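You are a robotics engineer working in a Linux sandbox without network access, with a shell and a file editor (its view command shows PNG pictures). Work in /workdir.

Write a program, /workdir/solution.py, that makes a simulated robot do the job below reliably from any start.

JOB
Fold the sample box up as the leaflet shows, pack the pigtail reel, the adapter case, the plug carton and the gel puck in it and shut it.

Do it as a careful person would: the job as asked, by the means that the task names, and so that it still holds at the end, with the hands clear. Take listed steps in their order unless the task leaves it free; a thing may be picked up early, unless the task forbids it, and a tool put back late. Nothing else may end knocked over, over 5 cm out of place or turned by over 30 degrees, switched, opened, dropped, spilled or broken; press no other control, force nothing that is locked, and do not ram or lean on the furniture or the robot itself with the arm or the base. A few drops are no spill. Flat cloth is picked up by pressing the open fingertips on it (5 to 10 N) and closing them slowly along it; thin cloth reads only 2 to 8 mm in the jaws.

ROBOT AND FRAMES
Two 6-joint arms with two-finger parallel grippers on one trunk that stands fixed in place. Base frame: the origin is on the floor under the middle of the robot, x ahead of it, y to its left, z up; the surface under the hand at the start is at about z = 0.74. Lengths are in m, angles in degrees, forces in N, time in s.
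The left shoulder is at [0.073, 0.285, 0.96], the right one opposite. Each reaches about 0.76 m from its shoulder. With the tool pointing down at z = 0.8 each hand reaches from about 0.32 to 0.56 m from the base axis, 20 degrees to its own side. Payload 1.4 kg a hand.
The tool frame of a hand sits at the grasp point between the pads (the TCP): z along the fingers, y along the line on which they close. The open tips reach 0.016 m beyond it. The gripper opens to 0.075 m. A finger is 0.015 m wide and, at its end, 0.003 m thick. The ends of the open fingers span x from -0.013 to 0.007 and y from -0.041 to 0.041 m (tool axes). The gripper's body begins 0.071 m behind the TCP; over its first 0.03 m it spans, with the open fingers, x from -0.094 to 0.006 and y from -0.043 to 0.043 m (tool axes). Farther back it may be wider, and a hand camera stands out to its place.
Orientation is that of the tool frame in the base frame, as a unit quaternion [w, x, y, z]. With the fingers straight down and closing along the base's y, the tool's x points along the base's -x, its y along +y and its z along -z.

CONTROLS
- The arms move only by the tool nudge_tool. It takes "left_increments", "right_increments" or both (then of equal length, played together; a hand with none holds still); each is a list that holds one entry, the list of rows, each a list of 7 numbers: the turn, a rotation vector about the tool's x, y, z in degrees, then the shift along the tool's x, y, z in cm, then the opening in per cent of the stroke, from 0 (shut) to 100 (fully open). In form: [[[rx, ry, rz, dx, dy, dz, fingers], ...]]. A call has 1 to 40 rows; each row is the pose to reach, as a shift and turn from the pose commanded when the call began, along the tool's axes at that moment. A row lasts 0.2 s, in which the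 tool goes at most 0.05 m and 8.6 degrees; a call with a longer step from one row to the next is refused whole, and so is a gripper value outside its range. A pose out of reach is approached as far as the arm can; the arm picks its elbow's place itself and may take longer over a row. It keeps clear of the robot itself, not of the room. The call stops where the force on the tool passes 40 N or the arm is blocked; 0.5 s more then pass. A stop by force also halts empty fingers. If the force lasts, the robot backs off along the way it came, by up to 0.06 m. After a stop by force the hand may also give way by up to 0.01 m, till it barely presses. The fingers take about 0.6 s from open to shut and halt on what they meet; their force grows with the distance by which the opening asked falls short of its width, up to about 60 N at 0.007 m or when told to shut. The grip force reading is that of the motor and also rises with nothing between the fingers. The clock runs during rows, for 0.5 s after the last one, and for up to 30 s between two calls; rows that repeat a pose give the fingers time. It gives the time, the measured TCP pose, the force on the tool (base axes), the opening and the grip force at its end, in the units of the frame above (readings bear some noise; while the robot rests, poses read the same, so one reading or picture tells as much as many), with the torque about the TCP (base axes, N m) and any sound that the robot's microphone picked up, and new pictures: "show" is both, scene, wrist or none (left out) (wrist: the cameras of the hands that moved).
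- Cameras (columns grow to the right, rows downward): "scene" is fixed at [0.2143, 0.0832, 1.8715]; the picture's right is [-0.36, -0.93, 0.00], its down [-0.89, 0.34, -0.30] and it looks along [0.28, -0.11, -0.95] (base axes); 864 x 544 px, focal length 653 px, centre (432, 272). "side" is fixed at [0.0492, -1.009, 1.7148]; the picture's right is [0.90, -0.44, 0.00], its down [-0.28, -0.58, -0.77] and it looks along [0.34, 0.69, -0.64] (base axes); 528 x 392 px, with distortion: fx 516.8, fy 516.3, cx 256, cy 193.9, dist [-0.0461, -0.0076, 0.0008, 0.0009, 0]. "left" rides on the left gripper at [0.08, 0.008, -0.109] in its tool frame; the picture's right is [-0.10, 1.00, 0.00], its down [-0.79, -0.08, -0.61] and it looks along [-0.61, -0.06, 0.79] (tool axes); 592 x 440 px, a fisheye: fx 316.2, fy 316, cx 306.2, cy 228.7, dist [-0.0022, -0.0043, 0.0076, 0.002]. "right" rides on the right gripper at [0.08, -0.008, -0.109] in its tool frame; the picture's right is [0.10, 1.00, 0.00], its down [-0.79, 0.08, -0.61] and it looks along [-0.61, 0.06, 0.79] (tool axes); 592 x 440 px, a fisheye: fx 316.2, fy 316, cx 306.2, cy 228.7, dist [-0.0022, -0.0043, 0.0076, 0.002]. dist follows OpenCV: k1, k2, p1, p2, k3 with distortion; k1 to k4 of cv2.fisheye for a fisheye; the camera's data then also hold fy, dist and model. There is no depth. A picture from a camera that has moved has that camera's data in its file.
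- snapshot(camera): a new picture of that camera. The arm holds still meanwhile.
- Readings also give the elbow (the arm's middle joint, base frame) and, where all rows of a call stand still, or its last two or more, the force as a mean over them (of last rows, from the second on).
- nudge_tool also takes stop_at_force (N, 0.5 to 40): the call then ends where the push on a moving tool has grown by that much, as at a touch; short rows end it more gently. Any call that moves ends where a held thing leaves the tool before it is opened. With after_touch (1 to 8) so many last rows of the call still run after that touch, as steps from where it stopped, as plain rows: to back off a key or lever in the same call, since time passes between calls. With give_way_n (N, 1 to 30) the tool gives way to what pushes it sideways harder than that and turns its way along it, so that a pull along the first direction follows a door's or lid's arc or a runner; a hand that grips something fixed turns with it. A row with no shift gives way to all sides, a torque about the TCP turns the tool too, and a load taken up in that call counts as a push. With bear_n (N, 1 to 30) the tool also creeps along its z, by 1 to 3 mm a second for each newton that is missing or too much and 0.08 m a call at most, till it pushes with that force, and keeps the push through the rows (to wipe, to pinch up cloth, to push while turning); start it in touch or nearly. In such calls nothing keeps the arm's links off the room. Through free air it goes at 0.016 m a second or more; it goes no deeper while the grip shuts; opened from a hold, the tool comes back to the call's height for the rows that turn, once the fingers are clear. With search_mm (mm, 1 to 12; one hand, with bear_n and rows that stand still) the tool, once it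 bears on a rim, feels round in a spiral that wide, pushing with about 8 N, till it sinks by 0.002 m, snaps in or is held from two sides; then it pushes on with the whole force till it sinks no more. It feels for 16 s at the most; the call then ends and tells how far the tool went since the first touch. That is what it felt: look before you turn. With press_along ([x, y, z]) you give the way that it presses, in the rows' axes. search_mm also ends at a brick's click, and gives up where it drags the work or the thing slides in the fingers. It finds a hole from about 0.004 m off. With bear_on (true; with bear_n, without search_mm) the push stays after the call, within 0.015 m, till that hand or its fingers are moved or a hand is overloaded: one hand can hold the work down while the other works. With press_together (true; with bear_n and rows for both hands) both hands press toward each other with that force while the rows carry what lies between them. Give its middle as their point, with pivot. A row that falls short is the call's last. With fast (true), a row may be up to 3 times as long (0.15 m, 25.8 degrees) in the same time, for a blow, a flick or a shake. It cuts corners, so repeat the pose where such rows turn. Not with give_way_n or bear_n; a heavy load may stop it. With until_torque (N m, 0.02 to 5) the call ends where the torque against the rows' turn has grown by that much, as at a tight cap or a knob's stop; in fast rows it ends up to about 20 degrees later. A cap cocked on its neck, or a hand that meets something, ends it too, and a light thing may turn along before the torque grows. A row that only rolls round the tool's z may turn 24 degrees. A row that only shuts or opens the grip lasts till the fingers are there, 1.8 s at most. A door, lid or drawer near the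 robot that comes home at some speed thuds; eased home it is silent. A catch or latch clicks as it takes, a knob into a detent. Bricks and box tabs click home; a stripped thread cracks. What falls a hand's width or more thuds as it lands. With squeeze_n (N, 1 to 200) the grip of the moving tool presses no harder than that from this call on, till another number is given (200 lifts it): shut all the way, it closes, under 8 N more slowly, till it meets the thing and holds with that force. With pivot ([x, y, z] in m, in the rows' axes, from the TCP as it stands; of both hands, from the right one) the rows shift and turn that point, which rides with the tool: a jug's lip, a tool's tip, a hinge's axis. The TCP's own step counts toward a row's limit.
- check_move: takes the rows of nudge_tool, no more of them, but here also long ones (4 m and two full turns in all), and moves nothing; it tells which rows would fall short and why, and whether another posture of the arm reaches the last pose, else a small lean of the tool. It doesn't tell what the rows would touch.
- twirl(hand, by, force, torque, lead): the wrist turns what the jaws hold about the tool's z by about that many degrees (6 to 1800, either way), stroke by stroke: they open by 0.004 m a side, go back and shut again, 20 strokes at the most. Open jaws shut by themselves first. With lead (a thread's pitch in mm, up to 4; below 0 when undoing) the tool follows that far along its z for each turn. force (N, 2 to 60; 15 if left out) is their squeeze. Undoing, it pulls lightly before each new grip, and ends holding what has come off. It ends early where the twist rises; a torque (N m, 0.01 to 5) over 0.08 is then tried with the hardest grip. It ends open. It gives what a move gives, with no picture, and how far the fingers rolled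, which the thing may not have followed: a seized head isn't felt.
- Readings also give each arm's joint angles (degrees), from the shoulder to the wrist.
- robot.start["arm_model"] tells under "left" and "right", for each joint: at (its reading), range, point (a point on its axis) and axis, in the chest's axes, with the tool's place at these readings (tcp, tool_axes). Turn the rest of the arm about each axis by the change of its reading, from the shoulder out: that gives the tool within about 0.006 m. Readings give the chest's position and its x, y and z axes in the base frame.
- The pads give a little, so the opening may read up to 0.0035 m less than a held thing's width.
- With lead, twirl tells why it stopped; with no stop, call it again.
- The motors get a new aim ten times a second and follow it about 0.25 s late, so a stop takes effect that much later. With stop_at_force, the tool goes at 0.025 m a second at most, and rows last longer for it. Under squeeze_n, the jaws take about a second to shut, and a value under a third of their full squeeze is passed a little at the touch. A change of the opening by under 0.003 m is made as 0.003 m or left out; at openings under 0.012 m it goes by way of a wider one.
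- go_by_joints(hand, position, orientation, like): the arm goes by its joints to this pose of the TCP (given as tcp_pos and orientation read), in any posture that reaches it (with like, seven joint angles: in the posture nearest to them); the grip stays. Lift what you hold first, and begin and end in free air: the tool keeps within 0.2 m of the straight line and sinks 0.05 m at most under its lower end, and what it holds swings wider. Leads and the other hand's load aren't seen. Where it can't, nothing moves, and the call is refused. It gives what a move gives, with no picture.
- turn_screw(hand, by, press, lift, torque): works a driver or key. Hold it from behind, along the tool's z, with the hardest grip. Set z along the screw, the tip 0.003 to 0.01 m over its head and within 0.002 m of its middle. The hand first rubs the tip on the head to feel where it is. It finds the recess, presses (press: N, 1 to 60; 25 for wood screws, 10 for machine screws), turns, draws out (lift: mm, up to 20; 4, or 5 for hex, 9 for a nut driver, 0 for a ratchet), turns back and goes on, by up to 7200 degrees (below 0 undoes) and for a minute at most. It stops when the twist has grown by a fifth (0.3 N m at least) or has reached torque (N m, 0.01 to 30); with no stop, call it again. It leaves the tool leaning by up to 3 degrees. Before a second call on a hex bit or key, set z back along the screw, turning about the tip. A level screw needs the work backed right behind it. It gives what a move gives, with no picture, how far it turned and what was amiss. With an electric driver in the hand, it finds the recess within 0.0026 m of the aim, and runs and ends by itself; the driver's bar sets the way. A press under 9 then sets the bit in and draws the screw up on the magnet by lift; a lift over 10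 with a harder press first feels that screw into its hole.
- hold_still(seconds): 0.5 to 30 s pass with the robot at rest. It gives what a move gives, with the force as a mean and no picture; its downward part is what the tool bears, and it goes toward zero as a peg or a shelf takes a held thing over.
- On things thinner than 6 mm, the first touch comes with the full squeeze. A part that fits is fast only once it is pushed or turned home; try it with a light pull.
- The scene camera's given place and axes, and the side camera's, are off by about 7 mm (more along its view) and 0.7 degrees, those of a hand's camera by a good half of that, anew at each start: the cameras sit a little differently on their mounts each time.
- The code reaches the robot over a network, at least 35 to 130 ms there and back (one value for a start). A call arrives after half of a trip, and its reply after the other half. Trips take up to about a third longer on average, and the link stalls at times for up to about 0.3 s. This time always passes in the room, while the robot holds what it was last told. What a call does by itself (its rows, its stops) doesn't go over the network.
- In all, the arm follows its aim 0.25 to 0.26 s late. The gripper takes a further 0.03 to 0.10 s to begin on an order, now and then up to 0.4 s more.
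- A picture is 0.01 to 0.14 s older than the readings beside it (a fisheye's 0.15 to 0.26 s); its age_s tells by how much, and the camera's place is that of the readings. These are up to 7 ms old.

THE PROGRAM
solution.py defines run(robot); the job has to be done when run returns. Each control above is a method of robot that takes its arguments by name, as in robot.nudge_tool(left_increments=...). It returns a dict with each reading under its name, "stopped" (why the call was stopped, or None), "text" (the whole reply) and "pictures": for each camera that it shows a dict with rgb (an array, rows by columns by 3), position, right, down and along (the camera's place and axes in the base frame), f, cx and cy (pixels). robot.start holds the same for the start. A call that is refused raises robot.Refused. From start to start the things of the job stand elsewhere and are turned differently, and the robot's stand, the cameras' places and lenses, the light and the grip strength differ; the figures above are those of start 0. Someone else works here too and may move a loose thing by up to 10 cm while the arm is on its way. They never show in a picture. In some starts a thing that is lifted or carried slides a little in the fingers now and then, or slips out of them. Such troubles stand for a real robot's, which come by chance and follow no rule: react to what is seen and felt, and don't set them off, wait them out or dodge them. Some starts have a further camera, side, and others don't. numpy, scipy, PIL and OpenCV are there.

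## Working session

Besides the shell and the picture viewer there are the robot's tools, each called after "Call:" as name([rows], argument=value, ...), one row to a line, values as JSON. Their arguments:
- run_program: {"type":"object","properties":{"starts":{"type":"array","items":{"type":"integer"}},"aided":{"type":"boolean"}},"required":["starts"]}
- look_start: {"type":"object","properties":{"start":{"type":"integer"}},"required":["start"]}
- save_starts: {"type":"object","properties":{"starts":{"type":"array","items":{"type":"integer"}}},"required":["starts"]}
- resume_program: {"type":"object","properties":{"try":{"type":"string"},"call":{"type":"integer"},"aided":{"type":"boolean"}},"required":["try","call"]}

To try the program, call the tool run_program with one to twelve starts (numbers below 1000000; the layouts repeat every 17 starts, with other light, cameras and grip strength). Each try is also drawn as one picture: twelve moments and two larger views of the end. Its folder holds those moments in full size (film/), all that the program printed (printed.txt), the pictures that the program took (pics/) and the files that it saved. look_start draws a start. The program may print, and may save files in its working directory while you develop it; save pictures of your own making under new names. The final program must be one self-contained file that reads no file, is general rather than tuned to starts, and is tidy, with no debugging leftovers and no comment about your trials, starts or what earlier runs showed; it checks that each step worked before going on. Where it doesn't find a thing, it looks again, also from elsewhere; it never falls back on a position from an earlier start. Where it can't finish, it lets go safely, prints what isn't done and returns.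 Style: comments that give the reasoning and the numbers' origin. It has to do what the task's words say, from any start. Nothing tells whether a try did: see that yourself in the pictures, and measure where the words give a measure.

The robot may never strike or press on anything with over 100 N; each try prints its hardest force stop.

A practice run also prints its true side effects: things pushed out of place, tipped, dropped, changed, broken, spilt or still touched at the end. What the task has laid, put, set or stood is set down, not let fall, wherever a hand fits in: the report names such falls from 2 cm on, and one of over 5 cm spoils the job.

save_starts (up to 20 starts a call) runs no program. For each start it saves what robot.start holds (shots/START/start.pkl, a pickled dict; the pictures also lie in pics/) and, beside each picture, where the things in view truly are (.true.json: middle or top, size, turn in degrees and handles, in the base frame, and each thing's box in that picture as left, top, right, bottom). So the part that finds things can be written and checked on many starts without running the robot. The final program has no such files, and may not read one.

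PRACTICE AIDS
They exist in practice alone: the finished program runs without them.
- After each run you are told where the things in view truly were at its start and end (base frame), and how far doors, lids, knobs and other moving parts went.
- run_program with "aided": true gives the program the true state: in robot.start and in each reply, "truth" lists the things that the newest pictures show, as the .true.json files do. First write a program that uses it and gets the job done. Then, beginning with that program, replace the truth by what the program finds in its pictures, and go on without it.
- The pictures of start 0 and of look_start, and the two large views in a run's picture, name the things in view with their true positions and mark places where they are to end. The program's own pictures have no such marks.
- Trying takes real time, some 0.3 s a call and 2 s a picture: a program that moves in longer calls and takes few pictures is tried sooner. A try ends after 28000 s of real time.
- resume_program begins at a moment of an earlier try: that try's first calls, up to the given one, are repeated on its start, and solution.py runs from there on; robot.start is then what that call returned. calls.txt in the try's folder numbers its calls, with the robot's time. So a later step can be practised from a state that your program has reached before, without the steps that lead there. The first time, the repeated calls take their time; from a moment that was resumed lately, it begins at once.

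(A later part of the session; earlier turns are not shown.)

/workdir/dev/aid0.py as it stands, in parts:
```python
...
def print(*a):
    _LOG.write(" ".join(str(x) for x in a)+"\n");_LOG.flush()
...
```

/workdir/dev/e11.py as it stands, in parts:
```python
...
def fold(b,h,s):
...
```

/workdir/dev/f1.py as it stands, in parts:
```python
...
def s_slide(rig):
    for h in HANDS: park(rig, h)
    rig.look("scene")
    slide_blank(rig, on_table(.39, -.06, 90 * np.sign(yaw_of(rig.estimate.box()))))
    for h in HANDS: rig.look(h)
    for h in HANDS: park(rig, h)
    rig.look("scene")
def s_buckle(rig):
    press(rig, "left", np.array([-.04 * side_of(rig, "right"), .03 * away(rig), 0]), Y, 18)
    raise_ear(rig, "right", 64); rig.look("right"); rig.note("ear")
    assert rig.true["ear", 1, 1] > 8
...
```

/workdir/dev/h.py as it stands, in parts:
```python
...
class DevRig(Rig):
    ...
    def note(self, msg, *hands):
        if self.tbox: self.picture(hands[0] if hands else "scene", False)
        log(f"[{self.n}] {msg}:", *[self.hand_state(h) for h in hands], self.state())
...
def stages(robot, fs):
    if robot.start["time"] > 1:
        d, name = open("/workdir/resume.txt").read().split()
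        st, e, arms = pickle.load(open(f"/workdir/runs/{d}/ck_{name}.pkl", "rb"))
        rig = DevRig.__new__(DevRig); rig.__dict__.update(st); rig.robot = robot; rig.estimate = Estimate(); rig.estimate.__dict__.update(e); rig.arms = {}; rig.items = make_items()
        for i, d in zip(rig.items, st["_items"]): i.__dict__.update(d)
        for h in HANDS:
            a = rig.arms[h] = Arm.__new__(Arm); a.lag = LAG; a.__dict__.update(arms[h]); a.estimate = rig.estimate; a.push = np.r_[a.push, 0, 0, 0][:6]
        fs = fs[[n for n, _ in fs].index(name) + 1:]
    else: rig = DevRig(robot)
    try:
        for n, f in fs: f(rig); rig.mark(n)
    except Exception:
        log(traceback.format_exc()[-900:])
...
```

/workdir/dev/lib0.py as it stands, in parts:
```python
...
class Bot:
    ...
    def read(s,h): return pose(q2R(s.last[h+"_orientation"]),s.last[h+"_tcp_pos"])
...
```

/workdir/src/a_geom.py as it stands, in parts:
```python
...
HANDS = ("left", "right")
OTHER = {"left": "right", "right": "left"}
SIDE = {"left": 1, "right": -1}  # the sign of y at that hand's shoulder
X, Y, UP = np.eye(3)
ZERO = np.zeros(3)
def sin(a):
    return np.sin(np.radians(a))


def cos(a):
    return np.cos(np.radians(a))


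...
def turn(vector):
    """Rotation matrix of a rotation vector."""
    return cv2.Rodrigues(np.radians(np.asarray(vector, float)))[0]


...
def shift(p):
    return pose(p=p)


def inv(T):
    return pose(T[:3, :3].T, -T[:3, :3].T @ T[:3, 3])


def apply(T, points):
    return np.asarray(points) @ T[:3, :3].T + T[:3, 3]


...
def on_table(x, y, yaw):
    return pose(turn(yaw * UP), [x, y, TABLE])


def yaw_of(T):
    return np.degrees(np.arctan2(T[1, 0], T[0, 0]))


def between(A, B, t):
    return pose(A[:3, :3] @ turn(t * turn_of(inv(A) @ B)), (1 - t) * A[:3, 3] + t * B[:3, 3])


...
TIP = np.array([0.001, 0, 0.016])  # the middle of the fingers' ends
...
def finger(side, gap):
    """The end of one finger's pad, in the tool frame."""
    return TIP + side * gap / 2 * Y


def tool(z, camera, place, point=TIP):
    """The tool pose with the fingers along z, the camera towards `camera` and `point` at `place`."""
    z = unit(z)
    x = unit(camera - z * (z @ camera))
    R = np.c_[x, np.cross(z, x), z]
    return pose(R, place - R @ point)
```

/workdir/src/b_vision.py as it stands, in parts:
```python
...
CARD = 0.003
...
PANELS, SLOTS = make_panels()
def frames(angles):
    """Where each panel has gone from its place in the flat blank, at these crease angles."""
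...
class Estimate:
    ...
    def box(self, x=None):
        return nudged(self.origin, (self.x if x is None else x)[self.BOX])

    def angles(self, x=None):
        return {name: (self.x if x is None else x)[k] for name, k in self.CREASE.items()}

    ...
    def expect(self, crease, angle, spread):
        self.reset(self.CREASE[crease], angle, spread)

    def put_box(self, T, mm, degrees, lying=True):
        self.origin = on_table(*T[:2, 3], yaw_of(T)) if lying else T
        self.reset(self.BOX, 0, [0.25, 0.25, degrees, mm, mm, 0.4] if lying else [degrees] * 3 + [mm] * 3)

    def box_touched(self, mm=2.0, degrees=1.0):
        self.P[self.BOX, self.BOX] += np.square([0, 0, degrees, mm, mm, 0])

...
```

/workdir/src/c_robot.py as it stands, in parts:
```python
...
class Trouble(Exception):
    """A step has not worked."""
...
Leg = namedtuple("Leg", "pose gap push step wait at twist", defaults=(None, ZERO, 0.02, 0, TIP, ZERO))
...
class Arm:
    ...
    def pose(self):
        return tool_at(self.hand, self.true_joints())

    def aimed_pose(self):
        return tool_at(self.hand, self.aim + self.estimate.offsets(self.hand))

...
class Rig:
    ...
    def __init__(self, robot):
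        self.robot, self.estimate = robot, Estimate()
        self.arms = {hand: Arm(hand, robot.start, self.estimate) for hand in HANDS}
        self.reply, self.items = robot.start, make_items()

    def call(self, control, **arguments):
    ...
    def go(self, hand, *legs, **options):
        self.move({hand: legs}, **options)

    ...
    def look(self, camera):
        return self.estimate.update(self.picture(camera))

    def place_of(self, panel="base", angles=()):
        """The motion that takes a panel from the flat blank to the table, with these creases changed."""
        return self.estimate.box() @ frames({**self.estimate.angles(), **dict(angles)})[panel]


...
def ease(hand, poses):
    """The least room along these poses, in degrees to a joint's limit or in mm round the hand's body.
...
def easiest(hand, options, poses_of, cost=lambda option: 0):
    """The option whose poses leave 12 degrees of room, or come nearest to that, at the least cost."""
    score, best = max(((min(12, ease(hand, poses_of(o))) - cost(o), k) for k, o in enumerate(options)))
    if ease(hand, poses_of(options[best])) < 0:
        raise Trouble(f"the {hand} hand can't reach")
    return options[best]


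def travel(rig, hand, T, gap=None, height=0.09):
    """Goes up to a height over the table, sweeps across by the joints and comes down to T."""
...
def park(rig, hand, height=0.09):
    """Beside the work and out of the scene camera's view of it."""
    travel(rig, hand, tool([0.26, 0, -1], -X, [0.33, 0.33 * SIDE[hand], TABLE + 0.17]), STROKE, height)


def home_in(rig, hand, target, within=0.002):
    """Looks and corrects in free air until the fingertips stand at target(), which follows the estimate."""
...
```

```bash
cd /workdir; cat > src/e_fold.py <<'EOF'


# ---------------------------------------------------------------- pinching, holding and creasing

SET = 0.59  # a crease that is held bent for some seconds keeps this share of the angle
SPRING = 7.5  # N m per radian and m of crease, from how far the wrist yields in folding
THROUGH_CARD = (0.0008, 0.005)  # what the jaws read with one layer of card in them


def spring(panel, angle, rest=0):
    """The torque that bends a crease to this angle; about half of a new bend sets at once."""
    _, _, axis, outline = PANELS[panel]
    return SPRING * np.ptp(outline @ axis[:2]) * np.radians(np.clip(angle - rest, 0, angle / 2 + 5))


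def away(rig):
    """+1 where the lid's end of the box points away from the robot, else -1."""
    return int(np.sign(rig.estimate.box()[0, 1]))


def side_of(rig, hand):
    """The sign of the box's x at the side that is nearer to this hand."""
    return int(np.sign(rig.estimate.box()[1, 0]) * SIDE[hand])


def press(rig, hand, point, force, lean=25):
    """Holds the box down at a point of it with the shut fingers, which lean out of the other hand's way."""
    def target(option, height=0.0):
        pitch, flip = option
        z = turn(-pitch * Y) @ (-UP * cos(lean) - SIDE[hand] * Y * sin(lean))
        return tool(z, flip * X, apply(rig.estimate.box(), [*point, CARD + 0.001 + height]))

    way = easiest(hand, [(pitch, flip) for pitch in range(-10, 31, 5) for flip in (-1, 1)],
                  lambda o: [target(o), target(o, 0.04)], lambda o: abs(o[0]) / 5)
    travel(rig, hand, target(way, 0.015), 0)
    home_in(rig, hand, lambda: target(way, 0.015), 0.005)
    rig.go(hand, Leg(target(way), step=0.005), Leg(target(way), push=-force * UP))


def let_up(rig, hand):
    rig.go(hand, Leg(rig.arms[hand].aimed_pose()))
    park(rig, hand)


def plan_pinch(hand, places, point, into, leans=range(-40, 41, 5)):
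    """The grip on a panel, in the flat blank's frame, that the hand can keep through these places of it.

    The fingertips lie at `point`; the fingers run along `into`, leaning in the card's plane as little as may be."""
    def grip(option):
        z = turn(option[0] * UP) @ into
        return tool(z, option[1] * np.cross(UP, z), np.array([*point, CARD / 2]))

    options = [(lean, flip) for lean in leans for flip in (-1, 1)]
    return grip(easiest(hand, options, lambda o: [P @ grip(o) for P in places], lambda o: abs(o[0]) / 8))


def shut_on_card(rig, hand, leg):
    rig.go(hand, leg._replace(gap=0, wait=5), squeeze_n=200)
    if not THROUGH_CARD[0] < rig.arms[hand].gap_read < THROUGH_CARD[1]:
        raise Trouble(f"the {hand} hand hasn't got the card")


def pinch(rig, hand, panel, G, depth, gap=0.04):
    """Takes a standing panel over its edge."""
    def clear():
        return rig.place_of(panel) @ G @ shift(-(depth + 0.012) * UP)

    travel(rig, hand, clear(), gap)
    home_in(rig, hand, clear, 0.003)
    rig.go(hand, Leg(rig.place_of(panel) @ G, step=0.01))
    shut_on_card(rig, hand, Leg(rig.place_of(panel) @ G))


def bending(rig, G, crease, angle, torque, span, panel=None):
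    """The leg that holds a pinched panel with a crease at this angle.

    Where no other hand holds the box, the table takes the torque `span` from the crease, so the hand presses down."""
    place = rig.place_of(crease, {crease: angle})
    T = rig.place_of(panel or crease, {crease: angle}) @ G
    axis, push = place[:3, :3] @ PANELS[crease][2], -(1.5 + torque / span) * UP
    torque -= np.cross(apply(T, TIP) - apply(place, PANELS[crease][1]), push) @ axis
    return Leg(T, push=push, twist=torque * axis)


def crease_over(rig, hand, G, crease, top, span=np.inf, panel=None):
    """Folds a pinched panel to `top`, waits for the card to set, follows it back and opens the jaws."""
    start, rest, held = rig.estimate.angles()[crease], SET * top, spring(crease, top, SET * top)
    before = rig.rests.get(crease, 0)
    rig.go(hand, *[bending(rig, G, crease, a, spring(crease, a, before), span, panel)
                   for a in np.arange(top, start, -5)[::-1]], bending(rig, G, crease, top, held, span, panel))
    rig.call("hold_still", seconds=5)
    rig.note("held", hand)
    rig.go(hand, *[bending(rig, G, crease, a, spring(crease, a, rest), span, panel)
                   for a in np.linspace(top, rest, 10)])
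    rig.rests[crease] = rest
    rig.estimate.expect(crease, rest, 5)
    follow_grip(rig, hand, panel or crease, G)


def follow_grip(rig, hand, panel, G):
    """The box slides with a pinch, so the hand's pose tells where it has got to."""
    if not THROUGH_CARD[0] < rig.arms[hand].gap_read < THROUGH_CARD[1]:
        raise Trouble(f"the card has slipped from the {hand} hand")
    grip = frames(rig.estimate.angles())[panel] @ G
    B = on_table(0, 0, yaw_of(rig.arms[hand].pose() @ inv(grip)))
    rig.estimate.put_box(shift(apply(rig.arms[hand].pose(), TIP) - apply(B @ grip, TIP)) @ B, 6, 4)


def unhand(rig, hand, depth, gap=0.04):
    T = rig.arms[hand].aimed_pose()
    rig.go(hand, Leg(T, gap, wait=2), Leg(T @ shift(-(depth + 0.02) * UP), step=0.015))
    rig.look(hand)


# ---------------------------------------------------------------- the leaflet's steps

def raise_ear(rig, hand, angle=64):
    """Gives the far ear a set, so that a finger can get under the flat blank.

    A finger stands on the table, pushes its pad against the ear's bevelled corner and lifts it by friction."""
    s, end = side_of(rig, hand), away(rig)
    ear, gap = ("ear", s, end), 0.045
    corner = np.array([s * 0.1296, 0.1156 if end > 0 else -0.1218, 0.0007])
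    inward = np.array([-0.89 * s, -0.45 * end, 0])

    def leg(option, offset=ZERO, force=ZERO, at_angle=0, **more):
        lean, flip = option
        z = (inward * sin(8) - UP * cos(8)) * cos(lean) + np.cross(UP, inward) * sin(lean)
        x = flip * np.cross(inward * cos(8) + UP * sin(8), z)
        point = finger(-np.sign(np.cross(z, x) @ inward), gap)
        B, F = rig.estimate.box(), frames({ear: at_angle})[ear]
        return Leg(B @ tool(z, x, apply(F, corner) + offset, point), gap, (B @ F)[:3, :3] @ force, at=point, **more)

    way = easiest(hand, [(lean, flip) for lean in range(-24, 25, 3) for flip in (-1, 1)],
                  lambda o: [leg(o, at_angle=a).pose for a in (0, angle)], lambda o: abs(o[0]) / 3)
    travel(rig, hand, leg(way, 0.012 * (UP - inward)).pose, gap)
    home_in(rig, hand, lambda: leg(way, 0.012 * (UP - inward)).pose)
    rig.go(hand, leg(way, -0.01 * inward, -2 * UP, step=0.004), leg(way, ZERO, 4 * inward - 2 * UP, step=0.004),
           leg(way, ZERO, 8 * inward - 2 * UP, wait=2),
           *[leg(way, ZERO, 7 * inward + 1.5 * UP, a, step=0.004) for a in range(8, angle + 1, 8)])
    rig.call("hold_still", seconds=3)
    rig.note("ear up", hand)
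    rig.go(hand, leg(way, -0.03 * inward, ZERO, angle))
    rig.estimate.box_touched()
    rig.estimate.expect(ear, 22, 8)
    rig.look(hand)


def fold_side(rig, hand):
    """Step 2. The side is turned by its far ear, whose crease is stiff that way."""
    s, end, holder = side_of(rig, hand), away(rig), OTHER[hand]
    side, ear, slope, top = ("side", s), ("ear", s, end), 35, 136
    press(rig, holder, (-0.04 * s, 0.03 * end), 18)
    raise_ear(rig, hand)
    G = plan_pinch(hand, [rig.place_of(side, {side: a}) for a in (slope, 90, top)], (0.1135 * s, 0.103 * end), -s * X)

    def under(back=0.0, up=0.0):
        return shift(rig.estimate.box()[:3, :3] @ (back * s * X + up * UP)) @ rig.place_of(side, {side: slope}) @ G

    travel(rig, hand, under(0.04, 0.012), 0.026)
    home_in(rig, hand, lambda: under(0.035, 0.008))
    rig.go(hand, Leg(under(0.03), push=-2 * UP, step=0.004), Leg(under(), push=-UP, step=0.005))
    rig.note("under", hand)
    rig.estimate.expect(ear, 0, 5)
    shut_on_card(rig, hand, bending(rig, G, side, slope, spring(side, slope), 0.16, ear))
    rig.note("pinched", hand)
    rig.estimate.expect(side, slope, 4)
    let_up(rig, holder)
    crease_over(rig, hand, G, side, top, 0.16, ear)
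    rig.estimate.expect(ear, 8, 8)
    unhand(rig, hand, 0.021)


def fold_ear(rig, hand, end, top=140):
    """Step 3, while the other hand holds the box."""
    s = side_of(rig, hand)
    ear = ("ear", s, end)
    G = plan_pinch(hand, [rig.place_of(ear, {ear: a}) for a in np.linspace(0, top, 6)],
                   (0.1135 * s, 0.103 * end), -s * X, range(-20, 21, 5))
    pinch(rig, hand, ear, G, 0.021)
    rig.note("pinched", hand)
    crease_over(rig, hand, G, ear, top)
    unhand(rig, hand, 0.021)
EOF
sed -i 's/self.reply, self.items = robot.start, make_items()/self.reply, self.items, self.rests = robot.start, make_items(), {}/' src/c_robot.py
sed -i 's/rig.arms = {}; rig.items = make_items()/rig.arms = {}; rig.items = make_items(); rig.rests = st.get("rests", {})/' dev/h.py
python3 - <<'EOF'
s=open('/workdir/dev/f1.py').read()
s=s[:s.index("def s_buckle")]+'''def check(rig, n, lo, hi=999):
    rig.note("state"); assert lo < rig.true[n] < hi, n
def s_side(hand):
    def f(rig): fold_side(rig, hand); check(rig, ("side", side_of(rig, hand)), 70)
    return f
def s_ears(s):
    def f(rig):
        hand = next(h for h in HANDS if side_of(rig, h) == s)
        park(rig, hand); press(rig, OTHER[hand], (-.055 * s, 0), 18)
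        for end in (1, -1): fold_ear(rig, hand, end); check(rig, ("ear", s, end), 70)
        let_up(rig, OTHER[hand])
    return f
STAGES = [("look", s_look), ("items", s_items), ("slide", s_slide), ("side1", s_side("right")), ("side2", s_side("left")), ("ears1", s_ears(-1)), ("ears2", s_ears(1))]
def run(robot): stages(robot, STAGES)
'''
open('/workdir/dev/f1.py','w').write(s)
EOF
./mk f1; echo "021_start8 slide" > resume.txt
```

```text
(no output)
```

Call:
resume_program(try="021_start8", call=66, aided=true)

```text
start 8: the program ran to its end; ended at 211 s after 72 calls; force stops 0; side effects: wb box is still touched; picture: runs/027_start8/film.png
truly, at the start (base frame, m): sample box middle [0.405, -0.031, 0.741], turned -89.0 degrees; pigtail reel middle [0.48, 0.312, 0.75], turned 4.0 degrees; sample box inside top [0.406, -0.031, 0.743], turned -89.0 degrees; adapter case middle [0.579, -0.227, 0.75], turned -121.0 degrees; plug carton middle [0.269, 0.209, 0.749], turned -17.0 degrees; gel puck middle [0.45, -0.275, 0.749], turned 174.0 degrees; sample box left front ear middle [0.302, 0.082, 0.741], turned to -0.0 degrees (shut 90.0, open 0.0); sample box left side middle [0.403, 0.083, 0.741], turned to 0.0 degrees (shut 90.0, open 0.0); sample box front wall middle [0.305, -0.032, 0.741], turned to -0.0 degrees (shut 90.0, open 0.0); sample box wall top middle [0.279, -0.032, 0.741], turned to -0.0 degrees (shut 90.0, open 0.0); sample box inner wall middle [0.254, -0.032, 0.741], turned to 0.0 degrees (shut 90.0, open 0.0); sample box left back ear middle [0.502, 0.084, 0.741], turned to 0.0 degrees (shut 90.0, open 0.0); sample box back wall middle [0.504, -0.03, 0.741], turned to -0.0 degrees (shut 90.0, open 0.0); sample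 box right front ear middle [0.304, -0.146, 0.741], turned to -0.0 degrees (shut 90.0, open 0.0); sample box left lid wing middle [0.6, 0.076, 0.741], turned to 0.0 degrees (shut 90.0, open 0.0); sample box right side middle [0.406, -0.145, 0.741], turned to 0.0 degrees (shut 90.0, open 0.0)
truly, at the end (base frame, m): sample box middle [0.389, -0.057, 0.741], turned -94.0 degrees; pigtail reel middle [0.355, 0.446, 0.75], turned 17.0 degrees; sample box inside top [0.391, -0.057, 0.743], turned -94.0 degrees; adapter case middle [0.453, -0.444, 0.75], turned 179.0 degrees; plug carton middle [0.461, 0.48, 0.749], turned 0.0 degrees; gel puck middle [0.366, -0.446, 0.749], turned 83.0 degrees; sample box left back ear middle [0.49, 0.05, 0.758], turned to 39.6 degrees (shut 90.0, open 0.0); sample box right side middle [0.382, -0.152, 0.764], turned to 79.9 degrees (shut 90.0, open 0.0); sample box right back ear middle [0.48, -0.157, 0.764], turned to 6.4 degrees (shut 90.0, open 0.0); sample box back wall middle [0.488, -0.065, 0.742], turned to 0.0 degrees (shut 90.0, open 0.0); sample box left lid wing middle [0.592, 0.032, 0.742], turned to 0.0 degrees (shut 90.0, open 0.0); sample box left side middle [0.397, 0.057, 0.741], turned to -0.0 degrees (shut 90.0, open 0.0); sample box front wall middle [0.29, -0.05, 0.742], turned to 0.1 degrees (shut 90.0, open 0.0); sample box right front ear middle [0.28, -0.145, 0.764], turned to -1.2 degrees (shut 90.0, open 0.0); sample box wall top middle [0.264, -0.048, 0.742], turned to -0.0 degrees (shut 90.0, open 0.0); sample box lid middle [0.582, -0.071, 0.742], turned to -0.0 degrees (shut 90.0, open 0.0)
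truly, parts that move: sample box left front ear turns from 90 (shut) to 0 (open) degrees: -0 at the start, -0 to -0 on the way, 0 at the end; sample box left side turns from 90 (shut) to 0 (open) degrees: 0 at the start, 0 to 6.1 on the way, -0 at the end; sample box front wall turns from 90 (shut) to 0 (open) degrees: -0 at the start, -0 to 0.3 on the way, 0.1 at the end; sample box wall top turns from 90 (shut) to 0 (open) degrees: -0 at the start, -0 to -0 on the way, -0 at the end; sample box inner wall turns from 90 (shut) to 0 (open) degrees: 0 at the start, 0 to 0 on the way, -0 at the end; sample box left back ear turns from 90 (shut) to 0 (open) degrees: 0 at the start, 0 to 92 on the way, 39.6 at the end; sample box back wall turns from 90 (shut) to 0 (open) degrees: -0 at the start, -0.1 to 2.5 on the way, 0 at the end; sample box right front ear turns from 90 (shut) to 0 (open) degrees: -0 at the start, -3.5 to -0 on the way, -1.2 at the end
```

```bash
cd /workdir; ./lg | cut -c1-220
```

```text
[69] look left n168 l tip[-41  27  18] miss[ 0 -3  1][0 0 0] g0.0/0 F[-1  0  0] box 0.394 -0.052 1 y-92 t0 e[-4 -2 -1]-1 
[73] look right n69 r tip[118 114  19] miss[-3  1  1][0 0 0] g45.1/0 F[0 2 0] box 0.394 -0.052 0 y-92 t0 e[-4 -3  0]-1 
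[76] look right n69 r tip[120 110  15] miss[ 2  0 -2][0 0 0] g45.1/0 F[0 1 1] box 0.394 -0.052 0 y-92 t0 e[-5 -3  0]-1 
[79] ear up: r tip[103  87  39] miss[-8  5 -3][1 1 0] g45.6/3 F[4 6 1] box 0.393 -0.052 0 y-92 t0 e[-4 -3  0]-1 S+=5/-0 E++=46/-0
[82] look right n82 r tip[140  99  45] miss[5 2 2][0 0 0] g45.1/0 F[ 1 -3  0] box 0.393 -0.052 0 y-92 t0 e[-4 -3  0]-1 E++=22/23
[85] look right n132 r tip[149 102  24] miss[ 0  1 -1][0 0 0] g26.0/0 F[ 1 -1  1] box 0.393 -0.052 0 y-92 t0 e[-5 -2  0]-1 E++=22/23
[88] look right n131 r tip[148 101  23] miss[ 0 -3  0][0 0 0] g26.0/0 F[1 0 0] box 0.393 -0.052 0 y-92 t0 e[-5 -2  0]-1 E++=22/23
[91] look right n128 r tip[145 103  23] miss[1 0 1][0 0 0] g26.0/0 F[ 1 -2  1] box 0.393 -0.052 0 y-92 t0 e[-5 -1  0]-1 E++=22/23
[93] under: r tip[118 106  13] miss[ 9  3 -1][ 0 -1 -1] g26.0/0 F[ 5 -1  5] box 0.393 -0.052 0 y-92 t0 e[-5 -1  0]-1 E++=22/23
[95] pinched: r tip[118 109  15] miss[9 6 0][ 0  0 -2] g2.1/60 F[1 2 6] box 0.394 -0.051 0 y-92 t0 e[-6 -2  0]-1 S+=33/-0 E++=-2/0
[100] held: r tip[ 75 105  19] miss[0 2 3][ 1 -2  1] g2.1/61 F[0 0 8] box 0.391 -0.059 1 y-91 t0 e[-3  6 -1]-2 S+=137/35 E+-=-4/0
[104] look right n155 r tip[96 93 60] miss[3 2 2][1 0 1] g39.9/0 F[-1  2  0] box 0.389 -0.057 1 y-94 t0 e[-2 -4 -1]-1 S+=80/78 E++=6/8
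[105] state: box 0.389 -0.057 1 y-94 t0 e[-2 -4 -1]-1 S+=80/78 E++=6/8
=== mark side1 call 106 t=170
[109] look right n134 r tip[44 33 21] miss[1 0 0][0 0 0] g0.0/46 F[1 0 1] box 0.389 -0.057 1 y-94 t0 e[-5 -2 -1]-1 S+=80/78 E++=6/8
[112] look right n131 r tip[41 29 18] miss[1 0 0][0 0 0] g0.0/47 F[ 0  2 -2] box 0.389 -0.057 1 y-94 t0 e[-5 -2 -1]-1 S+=80/79 E++=6/7
[116] look left n58 l tip[-117  107   13] miss[ 2 -2 -2][0 0 0] g46.6/0 F[1 0 1] box 0.389 -0.057 0 y-94 t0 e[-5 -3  0]-1 S+=80/79 E++=6/8
[119] look left n71 l tip[-122  110   16] miss[-2 -1  0][0 0 0] g46.6/0 F[ 0 -3  0] box 0.389 -0.057 0 y-94 t0 e[-4 -3  0]-1 S+=80/79 E++=6/8
[122] ear up: l tip[-80  67  37] miss[ 31 -16  -6][-3 -4 -2] g46.2/1 F[0 4 0] box 0.389 -0.057 0 y-94 t0 e[-4 -3  0]-1 S+=80/79 E++=6/8 S-=2/-0 E-+=92/0
[125] look left n97 l tip[-140   98   43] miss[-2  0  0][-1 -1  0] g46.2/0 F[-1 -3  0] box 0.389 -0.057 0 y-94 t0 e[-5 -3  0]-1 S+=80/79 E++=6/9 E-+=51/23
[128] look left n105 l tip[-148   99   21] miss[ 0 -1 -4][-1  0  0] g25.2/0 F[ 0 -1  1] box 0.389 -0.057 0 y-94 t0 e[-4 -2  0]-1 S+=80/79 E++=6/9 E-+=51/25
[131] look left n102 l tip[-147  103   21] miss[-1 -1 -1][0 0 0] g25.2/0 F[ 0 -1  1] box 0.389 -0.057 0 y-94 t0 e[-4 -2  0]-1 S+=80/79 E++=6/8 E-+=51/25
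[134] look left n103 l tip[-147  104   22] miss[-1  1  0][0 0 0] g25.2/0 F[ 0 -1  1] box 0.389 -0.057 0 y-94 t0 e[-4 -2  0]-1 S+=80/79 E++=6/7 E-+=51/24
[137] under: l tip[-133  113   14] miss[-24  10   0][1 1 4] g24.8/0 F[-7 -2  4] box 0.389 -0.057 0 y-94 t0 e[-4 -2  0]-1 S+=80/79 E++=6/7 S-=6/-0 E-+=37/24
Traceback (most recent call last):
  File "solution.py", line 1181, in stages
    for n, f in fs: f(rig); rig.mark(n)
                    ~^^^^^
  File "solution.py", line 1208, in f
    def f(rig): fold_side(rig, hand); check(rig, ("side", side_of(rig, hand)), 70)
                ~~~~~~~~~^^^^^^^^^^^
  File "solution.py", line 1104, in fold_side
    shut_on_card(rig, hand, bending(rig, G, side, slope, spring(side, slope), 0.16, ear))
    ~~~~~~~~~~~~^^^^^^^^^^^^^^^^^^^^^^^^^^^^^^^^^^^^^^^^^^^^^^^^^^^^^^^^^^^^^^^^^^^^^^^^^
  File "solution.py", line 999, in shut_on_card
    raise Trouble(f"the {hand} hand hasn't got the card")
<run_path>.Trouble: the left hand hasn't got the card
```

```bash
cd /workdir; python3 - <<'EOF'
s=open('src/e_fold.py').read()
s=s.replace('def raise_ear(rig, hand, angle=64):','def raise_ear(rig, hand):')
s=s.replace("for a in (0, angle)], lambda o: abs(o[0]) / 3)","for a in (0, 50)], lambda o: abs(o[0]) / 3)")
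a=s.index("           leg(way, ZERO, 8 * inward - 2 * UP, wait=2),"); b=s.index("def fold_side")
s=s[:a]+'''           leg(way, ZERO, 8 * inward - 2 * UP, wait=2),
           *[leg(way, ZERO, 7 * inward + 1.5 * UP, a, step=0.004) for a in (8, 16, 24)])
    # The soft arm trails by a varying amount, so the lift goes on until the fingertip is high enough.
    for angle in range(30, 73, 6):
        rig.go(hand, leg(way, ZERO, 6 * inward + 1.5 * UP, angle, step=0.004))
        _, y, z = apply(inv(rig.estimate.box()) @ rig.arms[hand].pose(), leg(way).at)
        if z > 0.031:
            break
    rig.call("hold_still", seconds=3)
    rig.note("ear up", hand)
    rig.go(hand, leg(way, -0.03 * inward, ZERO, angle))
    rig.estimate.box_touched()
    rig.estimate.expect(ear, 20, 10)
    rig.look(hand)


'''+s[b:]
s=s.replace('''        return shift(rig.estimate.box()[:3, :3] @ (back * s * X + up * UP)) @ rig.place_of(side, {side: slope}) @ G

    travel(rig, hand, under(0.04, 0.012), 0.026)''','''        """With the jaws 0.04 m open, the lower fingertip just clears the table."""
        offset = (back - 0.007 * sin(slope)) * s * X + (up + 0.007 * cos(slope)) * UP
        return shift(rig.estimate.box()[:3, :3] @ offset) @ rig.place_of(side, {side: slope}) @ G

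    inward = -s * rig.estimate.box()[:3, 0]
    travel(rig, hand, under(0.04, 0.012), 0.04)''')
s=s.replace("Leg(under(), push=-UP, step=0.005))","Leg(under(), push=3 * inward - UP, step=0.005))")
open('src/e_fold.py','w').write(s)
EOF
./mk f1; echo "027_start8 side1" > resume.txt
```

```text
(no output)
```

Call:
resume_program(try="027_start8", call=106, aided=true)

```text
start 8: the program ran to its end; ended at 279 s after 77 calls; force stops 0; side effects: wb box is still touched; picture: runs/028_start8/film.png
truly, at the start (base frame, m): sample box middle [0.405, -0.031, 0.741], turned -89.0 degrees; pigtail reel middle [0.48, 0.312, 0.75], turned 4.0 degrees; sample box inside top [0.406, -0.031, 0.743], turned -89.0 degrees; adapter case middle [0.579, -0.227, 0.75], turned -121.0 degrees; plug carton middle [0.269, 0.209, 0.749], turned -17.0 degrees; gel puck middle [0.45, -0.275, 0.749], turned 174.0 degrees; sample box left front ear middle [0.302, 0.082, 0.741], turned to -0.0 degrees (shut 90.0, open 0.0); sample box left side middle [0.403, 0.083, 0.741], turned to 0.0 degrees (shut 90.0, open 0.0); sample box front wall middle [0.305, -0.032, 0.741], turned to -0.0 degrees (shut 90.0, open 0.0); sample box wall top middle [0.279, -0.032, 0.741], turned to -0.0 degrees (shut 90.0, open 0.0); sample box inner wall middle [0.254, -0.032, 0.741], turned to 0.0 degrees (shut 90.0, open 0.0); sample box left back ear middle [0.502, 0.084, 0.741], turned to 0.0 degrees (shut 90.0, open 0.0); sample box back wall middle [0.504, -0.03, 0.741], turned to -0.0 degrees (shut 90.0, open 0.0); sample box right front ear middle [0.304, -0.146, 0.741], turned to -0.0 degrees (shut 90.0, open 0.0); sample box left lid wing middle [0.6, 0.076, 0.741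], turned to 0.0 degrees (shut 90.0, open 0.0); sample box right side middle [0.406, -0.145, 0.741], turned to 0.0 degrees (shut 90.0, open 0.0)
truly, at the end (base frame, m): sample box middle [0.382, -0.059, 0.741], turned -93.0 degrees; pigtail reel middle [0.355, 0.446, 0.75], turned 17.0 degrees; sample box inside top [0.384, -0.059, 0.743], turned -93.0 degrees; adapter case middle [0.453, -0.444, 0.75], turned 179.0 degrees; plug carton middle [0.461, 0.48, 0.749], turned 0.0 degrees; gel puck middle [0.366, -0.446, 0.749], turned 83.0 degrees; sample box right side middle [0.377, -0.154, 0.764], turned to 79.7 degrees (shut 90.0, open 0.0); sample box left back ear middle [0.462, 0.007, 0.768], turned to 82.3 degrees (shut 90.0, open 0.0); sample box left side middle [0.387, 0.036, 0.764], turned to 80.1 degrees (shut 90.0, open 0.0); sample box right back ear middle [0.475, -0.157, 0.764], turned to 6.4 degrees (shut 90.0, open 0.0); sample box right front ear middle [0.275, -0.149, 0.764], turned to -1.2 degrees (shut 90.0, open 0.0); sample box back wall middle [0.481, -0.064, 0.741], turned to 0.0 degrees (shut 90.0, open 0.0); sample box front wall middle [0.283, -0.053, 0.742], turned to 0.1 degrees (shut 90.0, open 0.0); sample box wall top middle [0.257, -0.052, 0.742], turned to -0.0 degrees (shut 90.0, open 0.0); sample box left lid wing middle [0.584, 0.034, 0.742], turned to 0.0 degrees (shut 90.0, open 0.0); sample box inner wall middle [0.232, -0.051, 0.742], turned to -0.0 degrees (shut 90.0, open 0.0)
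truly, parts that move: sample box left front ear turns from 90 (shut) to 0 (open) degrees: -0 at the start, -3.6 to 0.2 on the way, -1.2 at the end; sample box left side turns from 90 (shut) to 0 (open) degrees: 0 at the start, 0 to 137.1 on the way, 80.1 at the end; sample box front wall turns from 90 (shut) to 0 (open) degrees: -0 at the start, -0 to 0.3 on the way, 0.1 at the end; sample box wall top turns from 90 (shut) to 0 (open) degrees: -0 at the start, -0 to -0 on the way, -0 at the end; sample box inner wall turns from 90 (shut) to 0 (open) degrees: 0 at the start, 0 to 0 on the way, -0 at the end; sample box left back ear turns from 90 (shut) to 0 (open) degrees: 0 at the start, -0.8 to 141.1 on the way, 82.3 at the end; sample box back wall turns from 90 (shut) to 0 (open) degrees: -0 at the start, -0.1 to 2.5 on the way, 0 at the end; sample box right front ear turns from 90 (shut) to 0 (open) degrees: -0 at the start, -3.5 to -0 on the way, -1.2 at the end
```

```bash
cd /workdir; ./lg | cut -c1-220
```

```text
[109] look right n132 r tip[44 33 21] miss[1 0 0][0 0 0] g0.0/46 F[0 0 1] box 0.389 -0.057 1 y-94 t0 e[-5 -2 -1]-1 S+=80/78 E++=6/8
[112] look right n131 r tip[40 30 18] miss[0 0 0][0 0 0] g0.0/46 F[ 0  2 -1] box 0.389 -0.057 1 y-94 t0 e[-5 -2 -1]-1 S+=80/79 E++=6/7
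[116] look left n58 l tip[-116  108   14] miss[ 3 -1 -1][0 0 0] g44.7/0 F[1 1 1] box 0.389 -0.057 0 y-94 t0 e[-5 -3  0]-1 S+=80/79 E++=6/8
[119] look left n67 l tip[-123  110   16] miss[-3  0  0][0 0 0] g44.7/0 F[-2 -5  0] box 0.389 -0.057 0 y-94 t0 e[-4 -3  0]-1 S+=80/79 E++=6/8
[122] look left n66 l tip[-122  112   15] miss[ 1  0 -1][0 0 0] g44.7/0 F[-1 -4  1] box 0.389 -0.057 0 y-94 t0 e[-4 -3  0]-1 S+=80/79 E++=6/8
[130] ear up: l tip[-105   90   36] miss[ 4 -2  0][0 0 0] g45.1/2 F[-3  5  1] box 0.389 -0.057 0 y-94 t0 e[-4 -3  0]-1 S+=80/79 E++=6/8 S-=4/-0 E-+=50/0
[133] look left n96 l tip[-137  108   39] miss[0 2 4][ 0 -1  0] g44.7/0 F[-1 -3  0] box 0.389 -0.057 0 y-94 t0 e[-4 -3  0]-1 S+=80/79 E++=6/8 E-+=25/26
[136] look left n132 l tip[-144   97   26] miss[ 1 -4 -5][-1  0  0] g40.7/0 F[-1 -2  1] box 0.389 -0.057 0 y-94 t0 e[-4 -3  0]-1 S+=80/79 E++=6/8 E-+=25/28
[139] look left n135 l tip[-144  102   27] miss[-1 -2 -1][-1  0  0] g40.7/0 F[ 0 -3  1] box 0.389 -0.057 0 y-94 t0 e[-4 -4  0]-1 S+=80/79 E++=6/7 E-+=25/28
[142] look left n132 l tip[-142  104   29] miss[-2  1  1][0 0 0] g40.7/0 F[ 0 -1  2] box 0.389 -0.057 0 y-94 t0 e[-4 -4  0]-1 S+=80/79 E++=6/7 E-+=25/28
[145] under: l tip[-108  105   21] miss[-3  2  1][1 0 0] g40.7/1 F[-5 -1  3] box 0.389 -0.057 0 y-94 t0 e[-4 -4  0]-1 S+=80/79 E++=6/7 S-=4/-0 E-+=37/28
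[147] pinched: l tip[-115  109   14] miss[-6  6  0][1 1 2] g2.1/60 F[ 1 -1  5] box 0.388 -0.058 0 y-94 t0 e[-3 -3  0]-1 S+=80/79 E++=6/7 S-=35/-0
[152] held: l tip[-74 104  20] miss[1 1 3][ 1  2 -1] g2.1/60 F[-1  1  8] box 0.384 -0.057 1 y-94 t0 e[ 1 -4 -1]-1 S+=80/79 E++=6/7 S-=137/35 E--=-4/0
[156] look left n148 l tip[-96  91  58] miss[5 6 5][ 1 -1  0] g39.9/0 F[ 0  1 -1] box 0.382 -0.059 1 y-93 t0 e[-1 -1 -1]-1 S+=80/79 E++=6/6 S-=80/80 E-+=8/8
[157] state: box 0.382 -0.059 1 y-93 t0 e[-1 -1 -1]-1 S+=80/79 E++=6/6 S-=80/80 E-+=8/8
=== mark side2 call 158 t=239
[162] look right n176 r tip[54  6 17] miss[ 0  1 -2][0 0 0] g0.0/46 F[0 0 1] box 0.382 -0.059 1 y-93 t0 e[-4 -2 -1]-1 S+=80/79 E++=6/7 S-=80/80 E-+=8/8
[165] look right n176 r tip[56  1 15] miss[ 1  1 -3][0 0 0] g0.0/46 F[-1  1 -1] box 0.382 -0.059 1 y-93 t0 e[-5 -2 -1]-1 S+=80/79 E++=6/7 S-=80/80 E-+=8/8
[169] look left n115 l tip[-91 100  62] miss[6 1 6][ 2  0 -1] g39.9/0 F[0 1 0] box 0.382 -0.059 0 y-93 t0 e[-4 -2  0]-1 S+=80/79 E++=6/7 S-=80/80 E-+=8/8
[172] look left n103 l tip[-95  99  56] miss[1 0 0][1 0 0] g39.9/0 F[-1 -2  1] box 0.382 -0.059 0 y-93 t0 e[-4 -2  0]-1 S+=80/79 E++=6/7 S-=80/80 E-+=8/7
[175] pinched: l tip[-93  96  18] miss[-1 -7 -5][-1  0  0] g2.1/60 F[-1 -4  0] box 0.382 -0.059 0 y-93 t0 e[-4 -2  0]-1 S+=80/79 E++=6/7 S-=79/80 E-+=7/7
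[178] held: l tip[-80  55  21] miss[-3  5 -5][ 1  1 -1] g2.1/60 F[ 1  2 -3] box 0.382 -0.059 0 y-93 t0 e[-4 -2  0]-1 S+=80/79 E++=6/7 S-=80/80 E-+=141/7
[182] look left n261 l tip[-75  72  64] miss[-1 -2 -2][0 0 0] g39.9/0 F[-1  0 -1] box 0.382 -0.059 0 y-93 t0 e[-2  0  0]-1 S+=80/79 E++=6/7 S-=80/80 E-+=82/83
[183] state: box 0.382 -0.059 0 y-93 t0 e[-2  0  0]-1 S+=80/79 E++=6/7 S-=80/80 E-+=82/83
recent call last):
  File "solution.py", line 1190, in stages
    for n, f in fs: f(rig); rig.mark(n)
                    ~^^^^^
  File "solution.py", line 1223, in f
    for end in (1, -1): fold_ear(rig, hand, end); check(rig, ("ear", s, end), 70)
                        ~~~~~~~~^^^^^^^^^^^^^^^^
  File "solution.py", line 1126, in fold_ear
    G = plan_pinch(hand, [rig.place_of(ear, {ear: a}) for a in np.linspace(0, top, 6)],
                   (0.1135 * s, 0.103 * end), -s * X, range(-20, 21, 5))
  File "solution.py", line 993, in plan_pinch
    return grip(easiest(hand, options, lambda o: [P @ grip(o) for P in places], lambda o: abs(o[0]) / 8))
                ~~~~~~~^^^^^^^^^^^^^^^^^^^^^^^^^^^^^^^^^^^^^^^^^^^^^^^^^^^^^^^^^^^^^^^^^^^^^^^^^^^^^^^^^
  File "solution.py", line 764, in easiest
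    raise Trouble(f"the {hand} hand can't reach")
<run_path>.Trouble: the left hand can't reach
```

```bash
cd /workdir; cat > t.py <<'EOF'
exec(open('L.py').read())
for yaw in (-90,90):
  for bx,by in ((.39,-.06),(.37,-.08),(.41,-.03),(.42,-.08)):
    B=on_table(bx,by,yaw); out=[]
    for hand in HANDS:
      s=int(np.sign(B[1,0])*SIDE[hand])
      for end in (1,-1):
        ear=("ear",s,end); r=[]
        for a0 in (0,25,40):
          P=[B@frames({("side",s):80,ear:a})[ear] for a in np.linspace(a0,140,6)]
          best=max((ease(hand,[p@tool(turn(l*UP)@(-s*X),f*np.cross(UP,turn(l*UP)@(-s*X)),np.array([.1135*s,.103*end,.0015])) for p in P]),-abs(l),l) for l in range(-20,21,5) for f in (-1,1))
          r.append(f"{best[0]:.0f}@{best[2]}")
        out.append(f"{hand[0]}{'far' if end*B[0,1]>0 else 'near'} "+",".join(r))
    print(yaw,bx,by," | ".join(out))
EOF
python3 t.py
```

```text
-90 0.39 -0.06 lfar 13@5,13@5,13@5 | lnear -6@10,13@0,26@-5 | rfar 4@5,4@5,6@10 | rnear -20@-20,3@-5,15@0
-90 0.37 -0.08 lfar 17@5,17@5,17@5 | lnear -6@0,12@-15,25@-20 | rfar 5@10,5@10,7@15 | rnear -25@-15,-4@0,10@5
-90 0.41 -0.03 lfar 8@5,8@5,8@5 | lnear -9@20,14@10,28@5 | rfar 4@0,4@0,4@0 | rnear -18@-20,8@-10,22@-10
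-90 0.42 -0.08 lfar 8@15,8@15,8@15 | lnear -7@15,19@10,31@5 | rfar -3@0,-3@0,-1@5 | rnear -30@-20,4@-20,20@-20
90 0.39 -0.06 lnear -6@10,13@0,26@-5 | lfar 13@5,13@5,13@5 | rnear -20@-20,3@-5,15@0 | rfar 4@5,4@5,6@10
90 0.37 -0.08 lnear -6@0,12@-15,25@-20 | lfar 17@5,17@5,17@5 | rnear -25@-15,-4@0,10@5 | rfar 5@10,5@10,7@15
90 0.41 -0.03 lnear -9@20,14@10,28@5 | lfar 8@5,8@5,8@5 | rnear -18@-20,8@-10,22@-10 | rfar 4@0,4@0,4@0
90 0.42 -0.08 lnear -7@15,19@10,31@5 | lfar 8@15,8@15,8@15 | rnear -30@-20,4@-20,20@-20 | rfar -3@0,-3@0,-1@5
```

```bash
cd /workdir; python3 - <<'EOF'
s=open('src/e_fold.py').read()
a=s.index("def pinch(rig"); b=s.index("def bending")
s=s[:a]+'''def pinch(rig, hand, panel, G, depth, gap=0.04, ahead=0):
    """Takes a standing panel over its edge; the hand may come turned `ahead` degrees into the fold."""
    def taken():
        return rig.place_of(panel, {panel: rig.estimate.angles()[panel] + ahead}) @ G

    def astride(back=0.0):
        return shift(apply(rig.place_of(panel) @ G, TIP) - apply(taken(), TIP)) @ taken() @ shift(-back * UP)

    travel(rig, hand, astride(depth + 0.012), gap)
    home_in(rig, hand, lambda: astride(depth + 0.012), 0.003)
    rig.go(hand, Leg(astride(), step=0.01))
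    shut_on_card(rig, hand, Leg(taken(), step=0.006))
    rig.estimate.expect(panel, rig.estimate.angles()[panel] + ahead, 4)


'''+s[b:]
a=s.index("def fold_ear")
s=s[:a]+'''def fold_ear(rig, hand, end, top=140):
    """Step 3, while the other hand holds the box. At the near ear the wrist can't roll all the way."""
    s = side_of(rig, hand)
    ear, ahead = ("ear", s, end), 0 if end == away(rig) else 40
    G = plan_pinch(hand, [rig.place_of(ear, {ear: a}) for a in np.linspace(ahead, top, 6)],
                   (0.1135 * s, 0.103 * end), -s * X, range(-20, 21, 5))
    pinch(rig, hand, ear, G, 0.021, 0.05, ahead)
    rig.note("pinched", hand)
    crease_over(rig, hand, G, ear, top)
    unhand(rig, hand, 0.021, 0.03)


def carry(rig, hand, s, goal, height=0.0):
    """Takes the box by the middle of a side and brings it to goal, a little over the table."""
    side, start = ("side", s), rig.estimate.box()
    path = [between(start, goal, t) for t in np.linspace(0, 1, 10)]
    F = frames(rig.estimate.angles())[side]
    G = plan_pinch(hand, [B @ F for B in path[::3]], (0.1135 * s, 0.015), -s * X)
    pinch(rig, hand, side, G, 0.023)
    start = rig.estimate.box()
    rig.go(hand, *[Leg(shift(0.008 * UP) @ between(start, goal, t) @ F @ G) for t in np.linspace(0, 1, 10)],
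           Leg(shift(height * UP) @ goal @ F @ G, step=0.008))
    follow_grip(rig, hand, side, G)
    return G
'''
open('src/e_fold.py','w').write(s)
s=open('dev/f1.py').read()
s=s.replace('STAGES = [','''def s_turn(rig):
    hand = next(h for h in HANDS if side_of(rig, h) == 1); park(rig, OTHER[hand])
    carry(rig, hand, 1, on_table(.40, .03, 180)); unhand(rig, hand, .023); park(rig, hand); rig.look("scene"); rig.note("turned")
STAGES = [''').replace('("ears2", s_ears(1))]','("ears2", s_ears(1)), ("turn", s_turn)]').replace("on_table(.39, -.06, 90 * np.sign(yaw_of(rig.estimate.box())))","on_table(.385, -.045, 90 * np.sign(yaw_of(rig.estimate.box())) - 3)")
open('dev/f1.py','w').write(s)
EOF
./mk f1; echo "028_start8 side2" > resume.txt
```

```text
(no output)
```

Call:
resume_program(try="028_start8", call=158, aided=true)

```text
start 8: the program ran to its end; ended at 383 s after 85 calls; force stops 0; side effects: none; picture: runs/029_start8/film.png
truly, at the start (base frame, m): sample box middle [0.405, -0.031, 0.741], turned -89.0 degrees; pigtail reel middle [0.48, 0.312, 0.75], turned 4.0 degrees; sample box inside top [0.406, -0.031, 0.743], turned -89.0 degrees; adapter case middle [0.579, -0.227, 0.75], turned -121.0 degrees; plug carton middle [0.269, 0.209, 0.749], turned -17.0 degrees; gel puck middle [0.45, -0.275, 0.749], turned 174.0 degrees; sample box left front ear middle [0.302, 0.082, 0.741], turned to -0.0 degrees (shut 90.0, open 0.0); sample box left side middle [0.403, 0.083, 0.741], turned to 0.0 degrees (shut 90.0, open 0.0); sample box front wall middle [0.305, -0.032, 0.741], turned to -0.0 degrees (shut 90.0, open 0.0); sample box wall top middle [0.279, -0.032, 0.741], turned to -0.0 degrees (shut 90.0, open 0.0);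 sample box inner wall middle [0.254, -0.032, 0.741], turned to 0.0 degrees (shut 90.0, open 0.0); sample box left back ear middle [0.502, 0.084, 0.741], turned to 0.0 degrees (shut 90.0, open 0.0); sample box back wall middle [0.504, -0.03, 0.741], turned to -0.0 degrees (shut 90.0, open 0.0); sample box right front ear middle [0.304, -0.146, 0.741], turned to -0.0 degrees (shut 90.0, open 0.0); sample box left lid wing middle [0.6, 0.076, 0.741], turned to 0.0 degrees (shut 90.0, open 0.0); sample box right side middle [0.406, -0.145, 0.741], turned to 0.0 degrees (shut 90.0, open 0.0)
truly, at the end (base frame, m): sample box middle [0.383, -0.061, 0.742], turned -93.0 degrees; pigtail reel middle [0.355, 0.446, 0.75], turned 17.0 degrees; sample box inside top [0.384, -0.061, 0.743], turned -93.0 degrees; adapter case middle [0.453, -0.444, 0.75], turned 179.0 degrees; plug carton middle [0.461, 0.48, 0.749], turned 0.0 degrees; gel puck middle [0.366, -0.446, 0.749], turned 83.0 degrees; sample box right front ear middle [0.302, -0.126, 0.769], turned to 81.9 degrees (shut 90.0, open 0.0); sample box right side middle [0.378, -0.157, 0.764], turned to 77.8 degrees (shut 90.0, open 0.0); sample box front wall middle [0.283, -0.056, 0.742], turned to 0.3 degrees (shut 90.0, open 0.0); sample box wall top middle [0.258, -0.055, 0.742], turned to -0.0 degrees (shut 90.0, open 0.0); sample box inner wall middle [0.232, -0.054, 0.742], turned to -0.0 degrees (shut 90.0, open 0.0); sample box left front ear middle [0.309, 0.011, 0.77], turned to 82.4 degrees (shut 90.0, open 0.0); sample box right back ear middle [0.456, -0.136, 0.769], turned to 82.0 degrees (shut 90.0, open 0.0); sample box left side middle [0.387, 0.035, 0.764], turned to 77.5 degrees (shut 90.0, open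 0.0); sample box back wall middle [0.482, -0.066, 0.742], turned to 0.0 degrees (shut 90.0, open 0.0); sample box left back ear middle [0.462, 0.007, 0.769], turned to 82.4 degrees (shut 90.0, open 0.0)
truly, parts that move: sample box left front ear turns from 90 (shut) to 0 (open) degrees: -0 at the start, -3.6 to 141.3 on the way, 82.4 at the end; sample box left side turns from 90 (shut) to 0 (open) degrees: 0 at the start, 0 to 137.1 on the way, 77.5 at the end; sample box front wall turns from 90 (shut) to 0 (open) degrees: -0 at the start, -0 to 0.4 on the way, 0.3 at the end; sample box wall top turns from 90 (shut) to 0 (open) degrees: -0 at the start, -0 to -0 on the way, -0 at the end; sample box inner wall turns from 90 (shut) to 0 (open) degrees: 0 at the start, 0 to 0 on the way, -0 at the end; sample box left back ear turns from 90 (shut) to 0 (open) degrees: 0 at the start, -0.8 to 141.4 on the way, 82.4 at the end; sample box back wall turns from 90 (shut) to 0 (open) degrees: -0 at the start, -0.1 to 2.2 on the way, 0 at the end; sample box right front ear turns from 90 (shut) to 0 (open) degrees: -0 at the start, -1.2 to 140.5 on the way, 81.9 at the end
```

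```bash
cd /workdir; ./lg | grep -v look | cut -c1-260
```

```text
[175] pinched: l tip[-90  97  20] miss[ 1 -6 -4][-1  0  0] g2.1/60 F[-1 -2  1] box 0.382 -0.059 0 y-93 t0 e[-5 -2  0]-1 S+=80/79 E++=6/7 S-=79/80 E-+=8/8
[178] held: l tip[-80  55  23] miss[-3  4 -4][ 1  1 -1] g2.1/59 F[ 1  2 -1] box 0.382 -0.059 0 y-93 t0 e[-5 -2  0]-1 S+=80/79 E++=6/7 S-=80/80 E-+=141/8
[183] state: box 0.382 -0.059 0 y-93 t0 e[-2  0  0]-1 S+=80/79 E++=6/7 S-=80/79 E-+=82/83
[189] pinched: l tip[-76 -98  26] miss[ 1 -2  0][0 0 0] g2.1/60 F[-1 -4  5] box 0.382 -0.059 0 y-93 t0 e[-3 -1  0]-1 S+=80/79 E++=6/7 S-=80/79 E--=39/40 E-+=82/83
[192] held: l tip[-76 -50  26] miss[ 1  1 -1][0 0 2] g2.1/60 F[-2 -1  2] box 0.382 -0.059 0 y-93 t0 e[-3 -1  0]-1 S+=80/79 E++=6/7 S-=79/79 E--=141/40 E-+=82/83
[197] state: box 0.382 -0.058 0 y-93 t0 e[-3 -1  0]-1 S+=80/79 E++=6/7 S-=79/79 E--=82/83 E-+=82/83
=== mark ears1 call 200 t=310
[214] pinched: r tip[ 92 100  21] miss[ 0 -2 -3][-1  1  0] g2.1/56 F[ 1 -2  0] box 0.382 -0.058 0 y-93 t0 e[-4 -2  0]-1 S+=78/79 E++=7/7 S-=79/79 E--=82/85 E-+=82/83
[217] held: r tip[78 51 26] miss[ 0  1 -1][1 0 1] g2.1/57 F[ 1 -1 -3] box 0.383 -0.059 0 y-93 t0 e[-5 -1  0]-1 S+=78/79 E++=141/7 S-=79/79 E--=82/85 E-+=82/83
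[222] state: box 0.383 -0.059 0 y-92 t0 e[-4 -4  0]-1 S+=78/79 E++=82/83 S-=79/79 E--=82/84 E-+=82/83
[231] pinched: r tip[ 78 -95  28] miss[1 1 0][1 0 0] g2.1/60 F[ 2 -3  0] box 0.384 -0.060 0 y-92 t0 e[-7 -1  0]-1 S+=78/79 E+-=40/40 E++=82/83 S-=79/79 E--=82/83 E-+=82/83
[234] held: r tip[ 80 -50  27] miss[4 0 0][-1  0 -2] g2.1/60 F[ 1  0 -1] box 0.383 -0.061 0 y-93 t0 e[-6  0  0]-0 S+=78/79 E+-=140/40 E++=82/83 S-=78/79 E--=82/83 E-+=82/83
[239] state: box 0.383 -0.061 0 y-93 t0 e[-5 -2  0]-1 S+=78/79 E+-=82/83 E++=82/83 S-=78/79 E--=82/83 E-+=82/83
=== mark ears2 call 242 t=382
Traceback (most recent call last):
  File "solution.py", line 1208, in stages
    for n, f in fs: f(rig); rig.mark(n)
                    ~^^^^^
  File "solution.py", line 1246, in s_turn
  File "solution.py", line 1143, in carry
    G = plan_pinch(hand, [B @ F for B in path[::3]], (0.1135 * s, 0.015), -s * X)
  File "solution.py", line 993, in plan_pinch
    return grip(easiest(hand, options, lambda o: [P @ grip(o) for P in places], lambda o: abs(o[0]) / 8))
                ~~~~~~~^^^^^^^^^^^^^^^^^^^^^^^^^^^^^^^^^^^^^^^^^^^^^^^^^^^^^^^^^^^^^^^^^^^^^^^^^^^^^^^^^
  File "solution.py", line 764, in easiest
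    raise Trouble(f"the {hand} hand can't reach")
<run_path>.Trouble: the right hand can't reach
```

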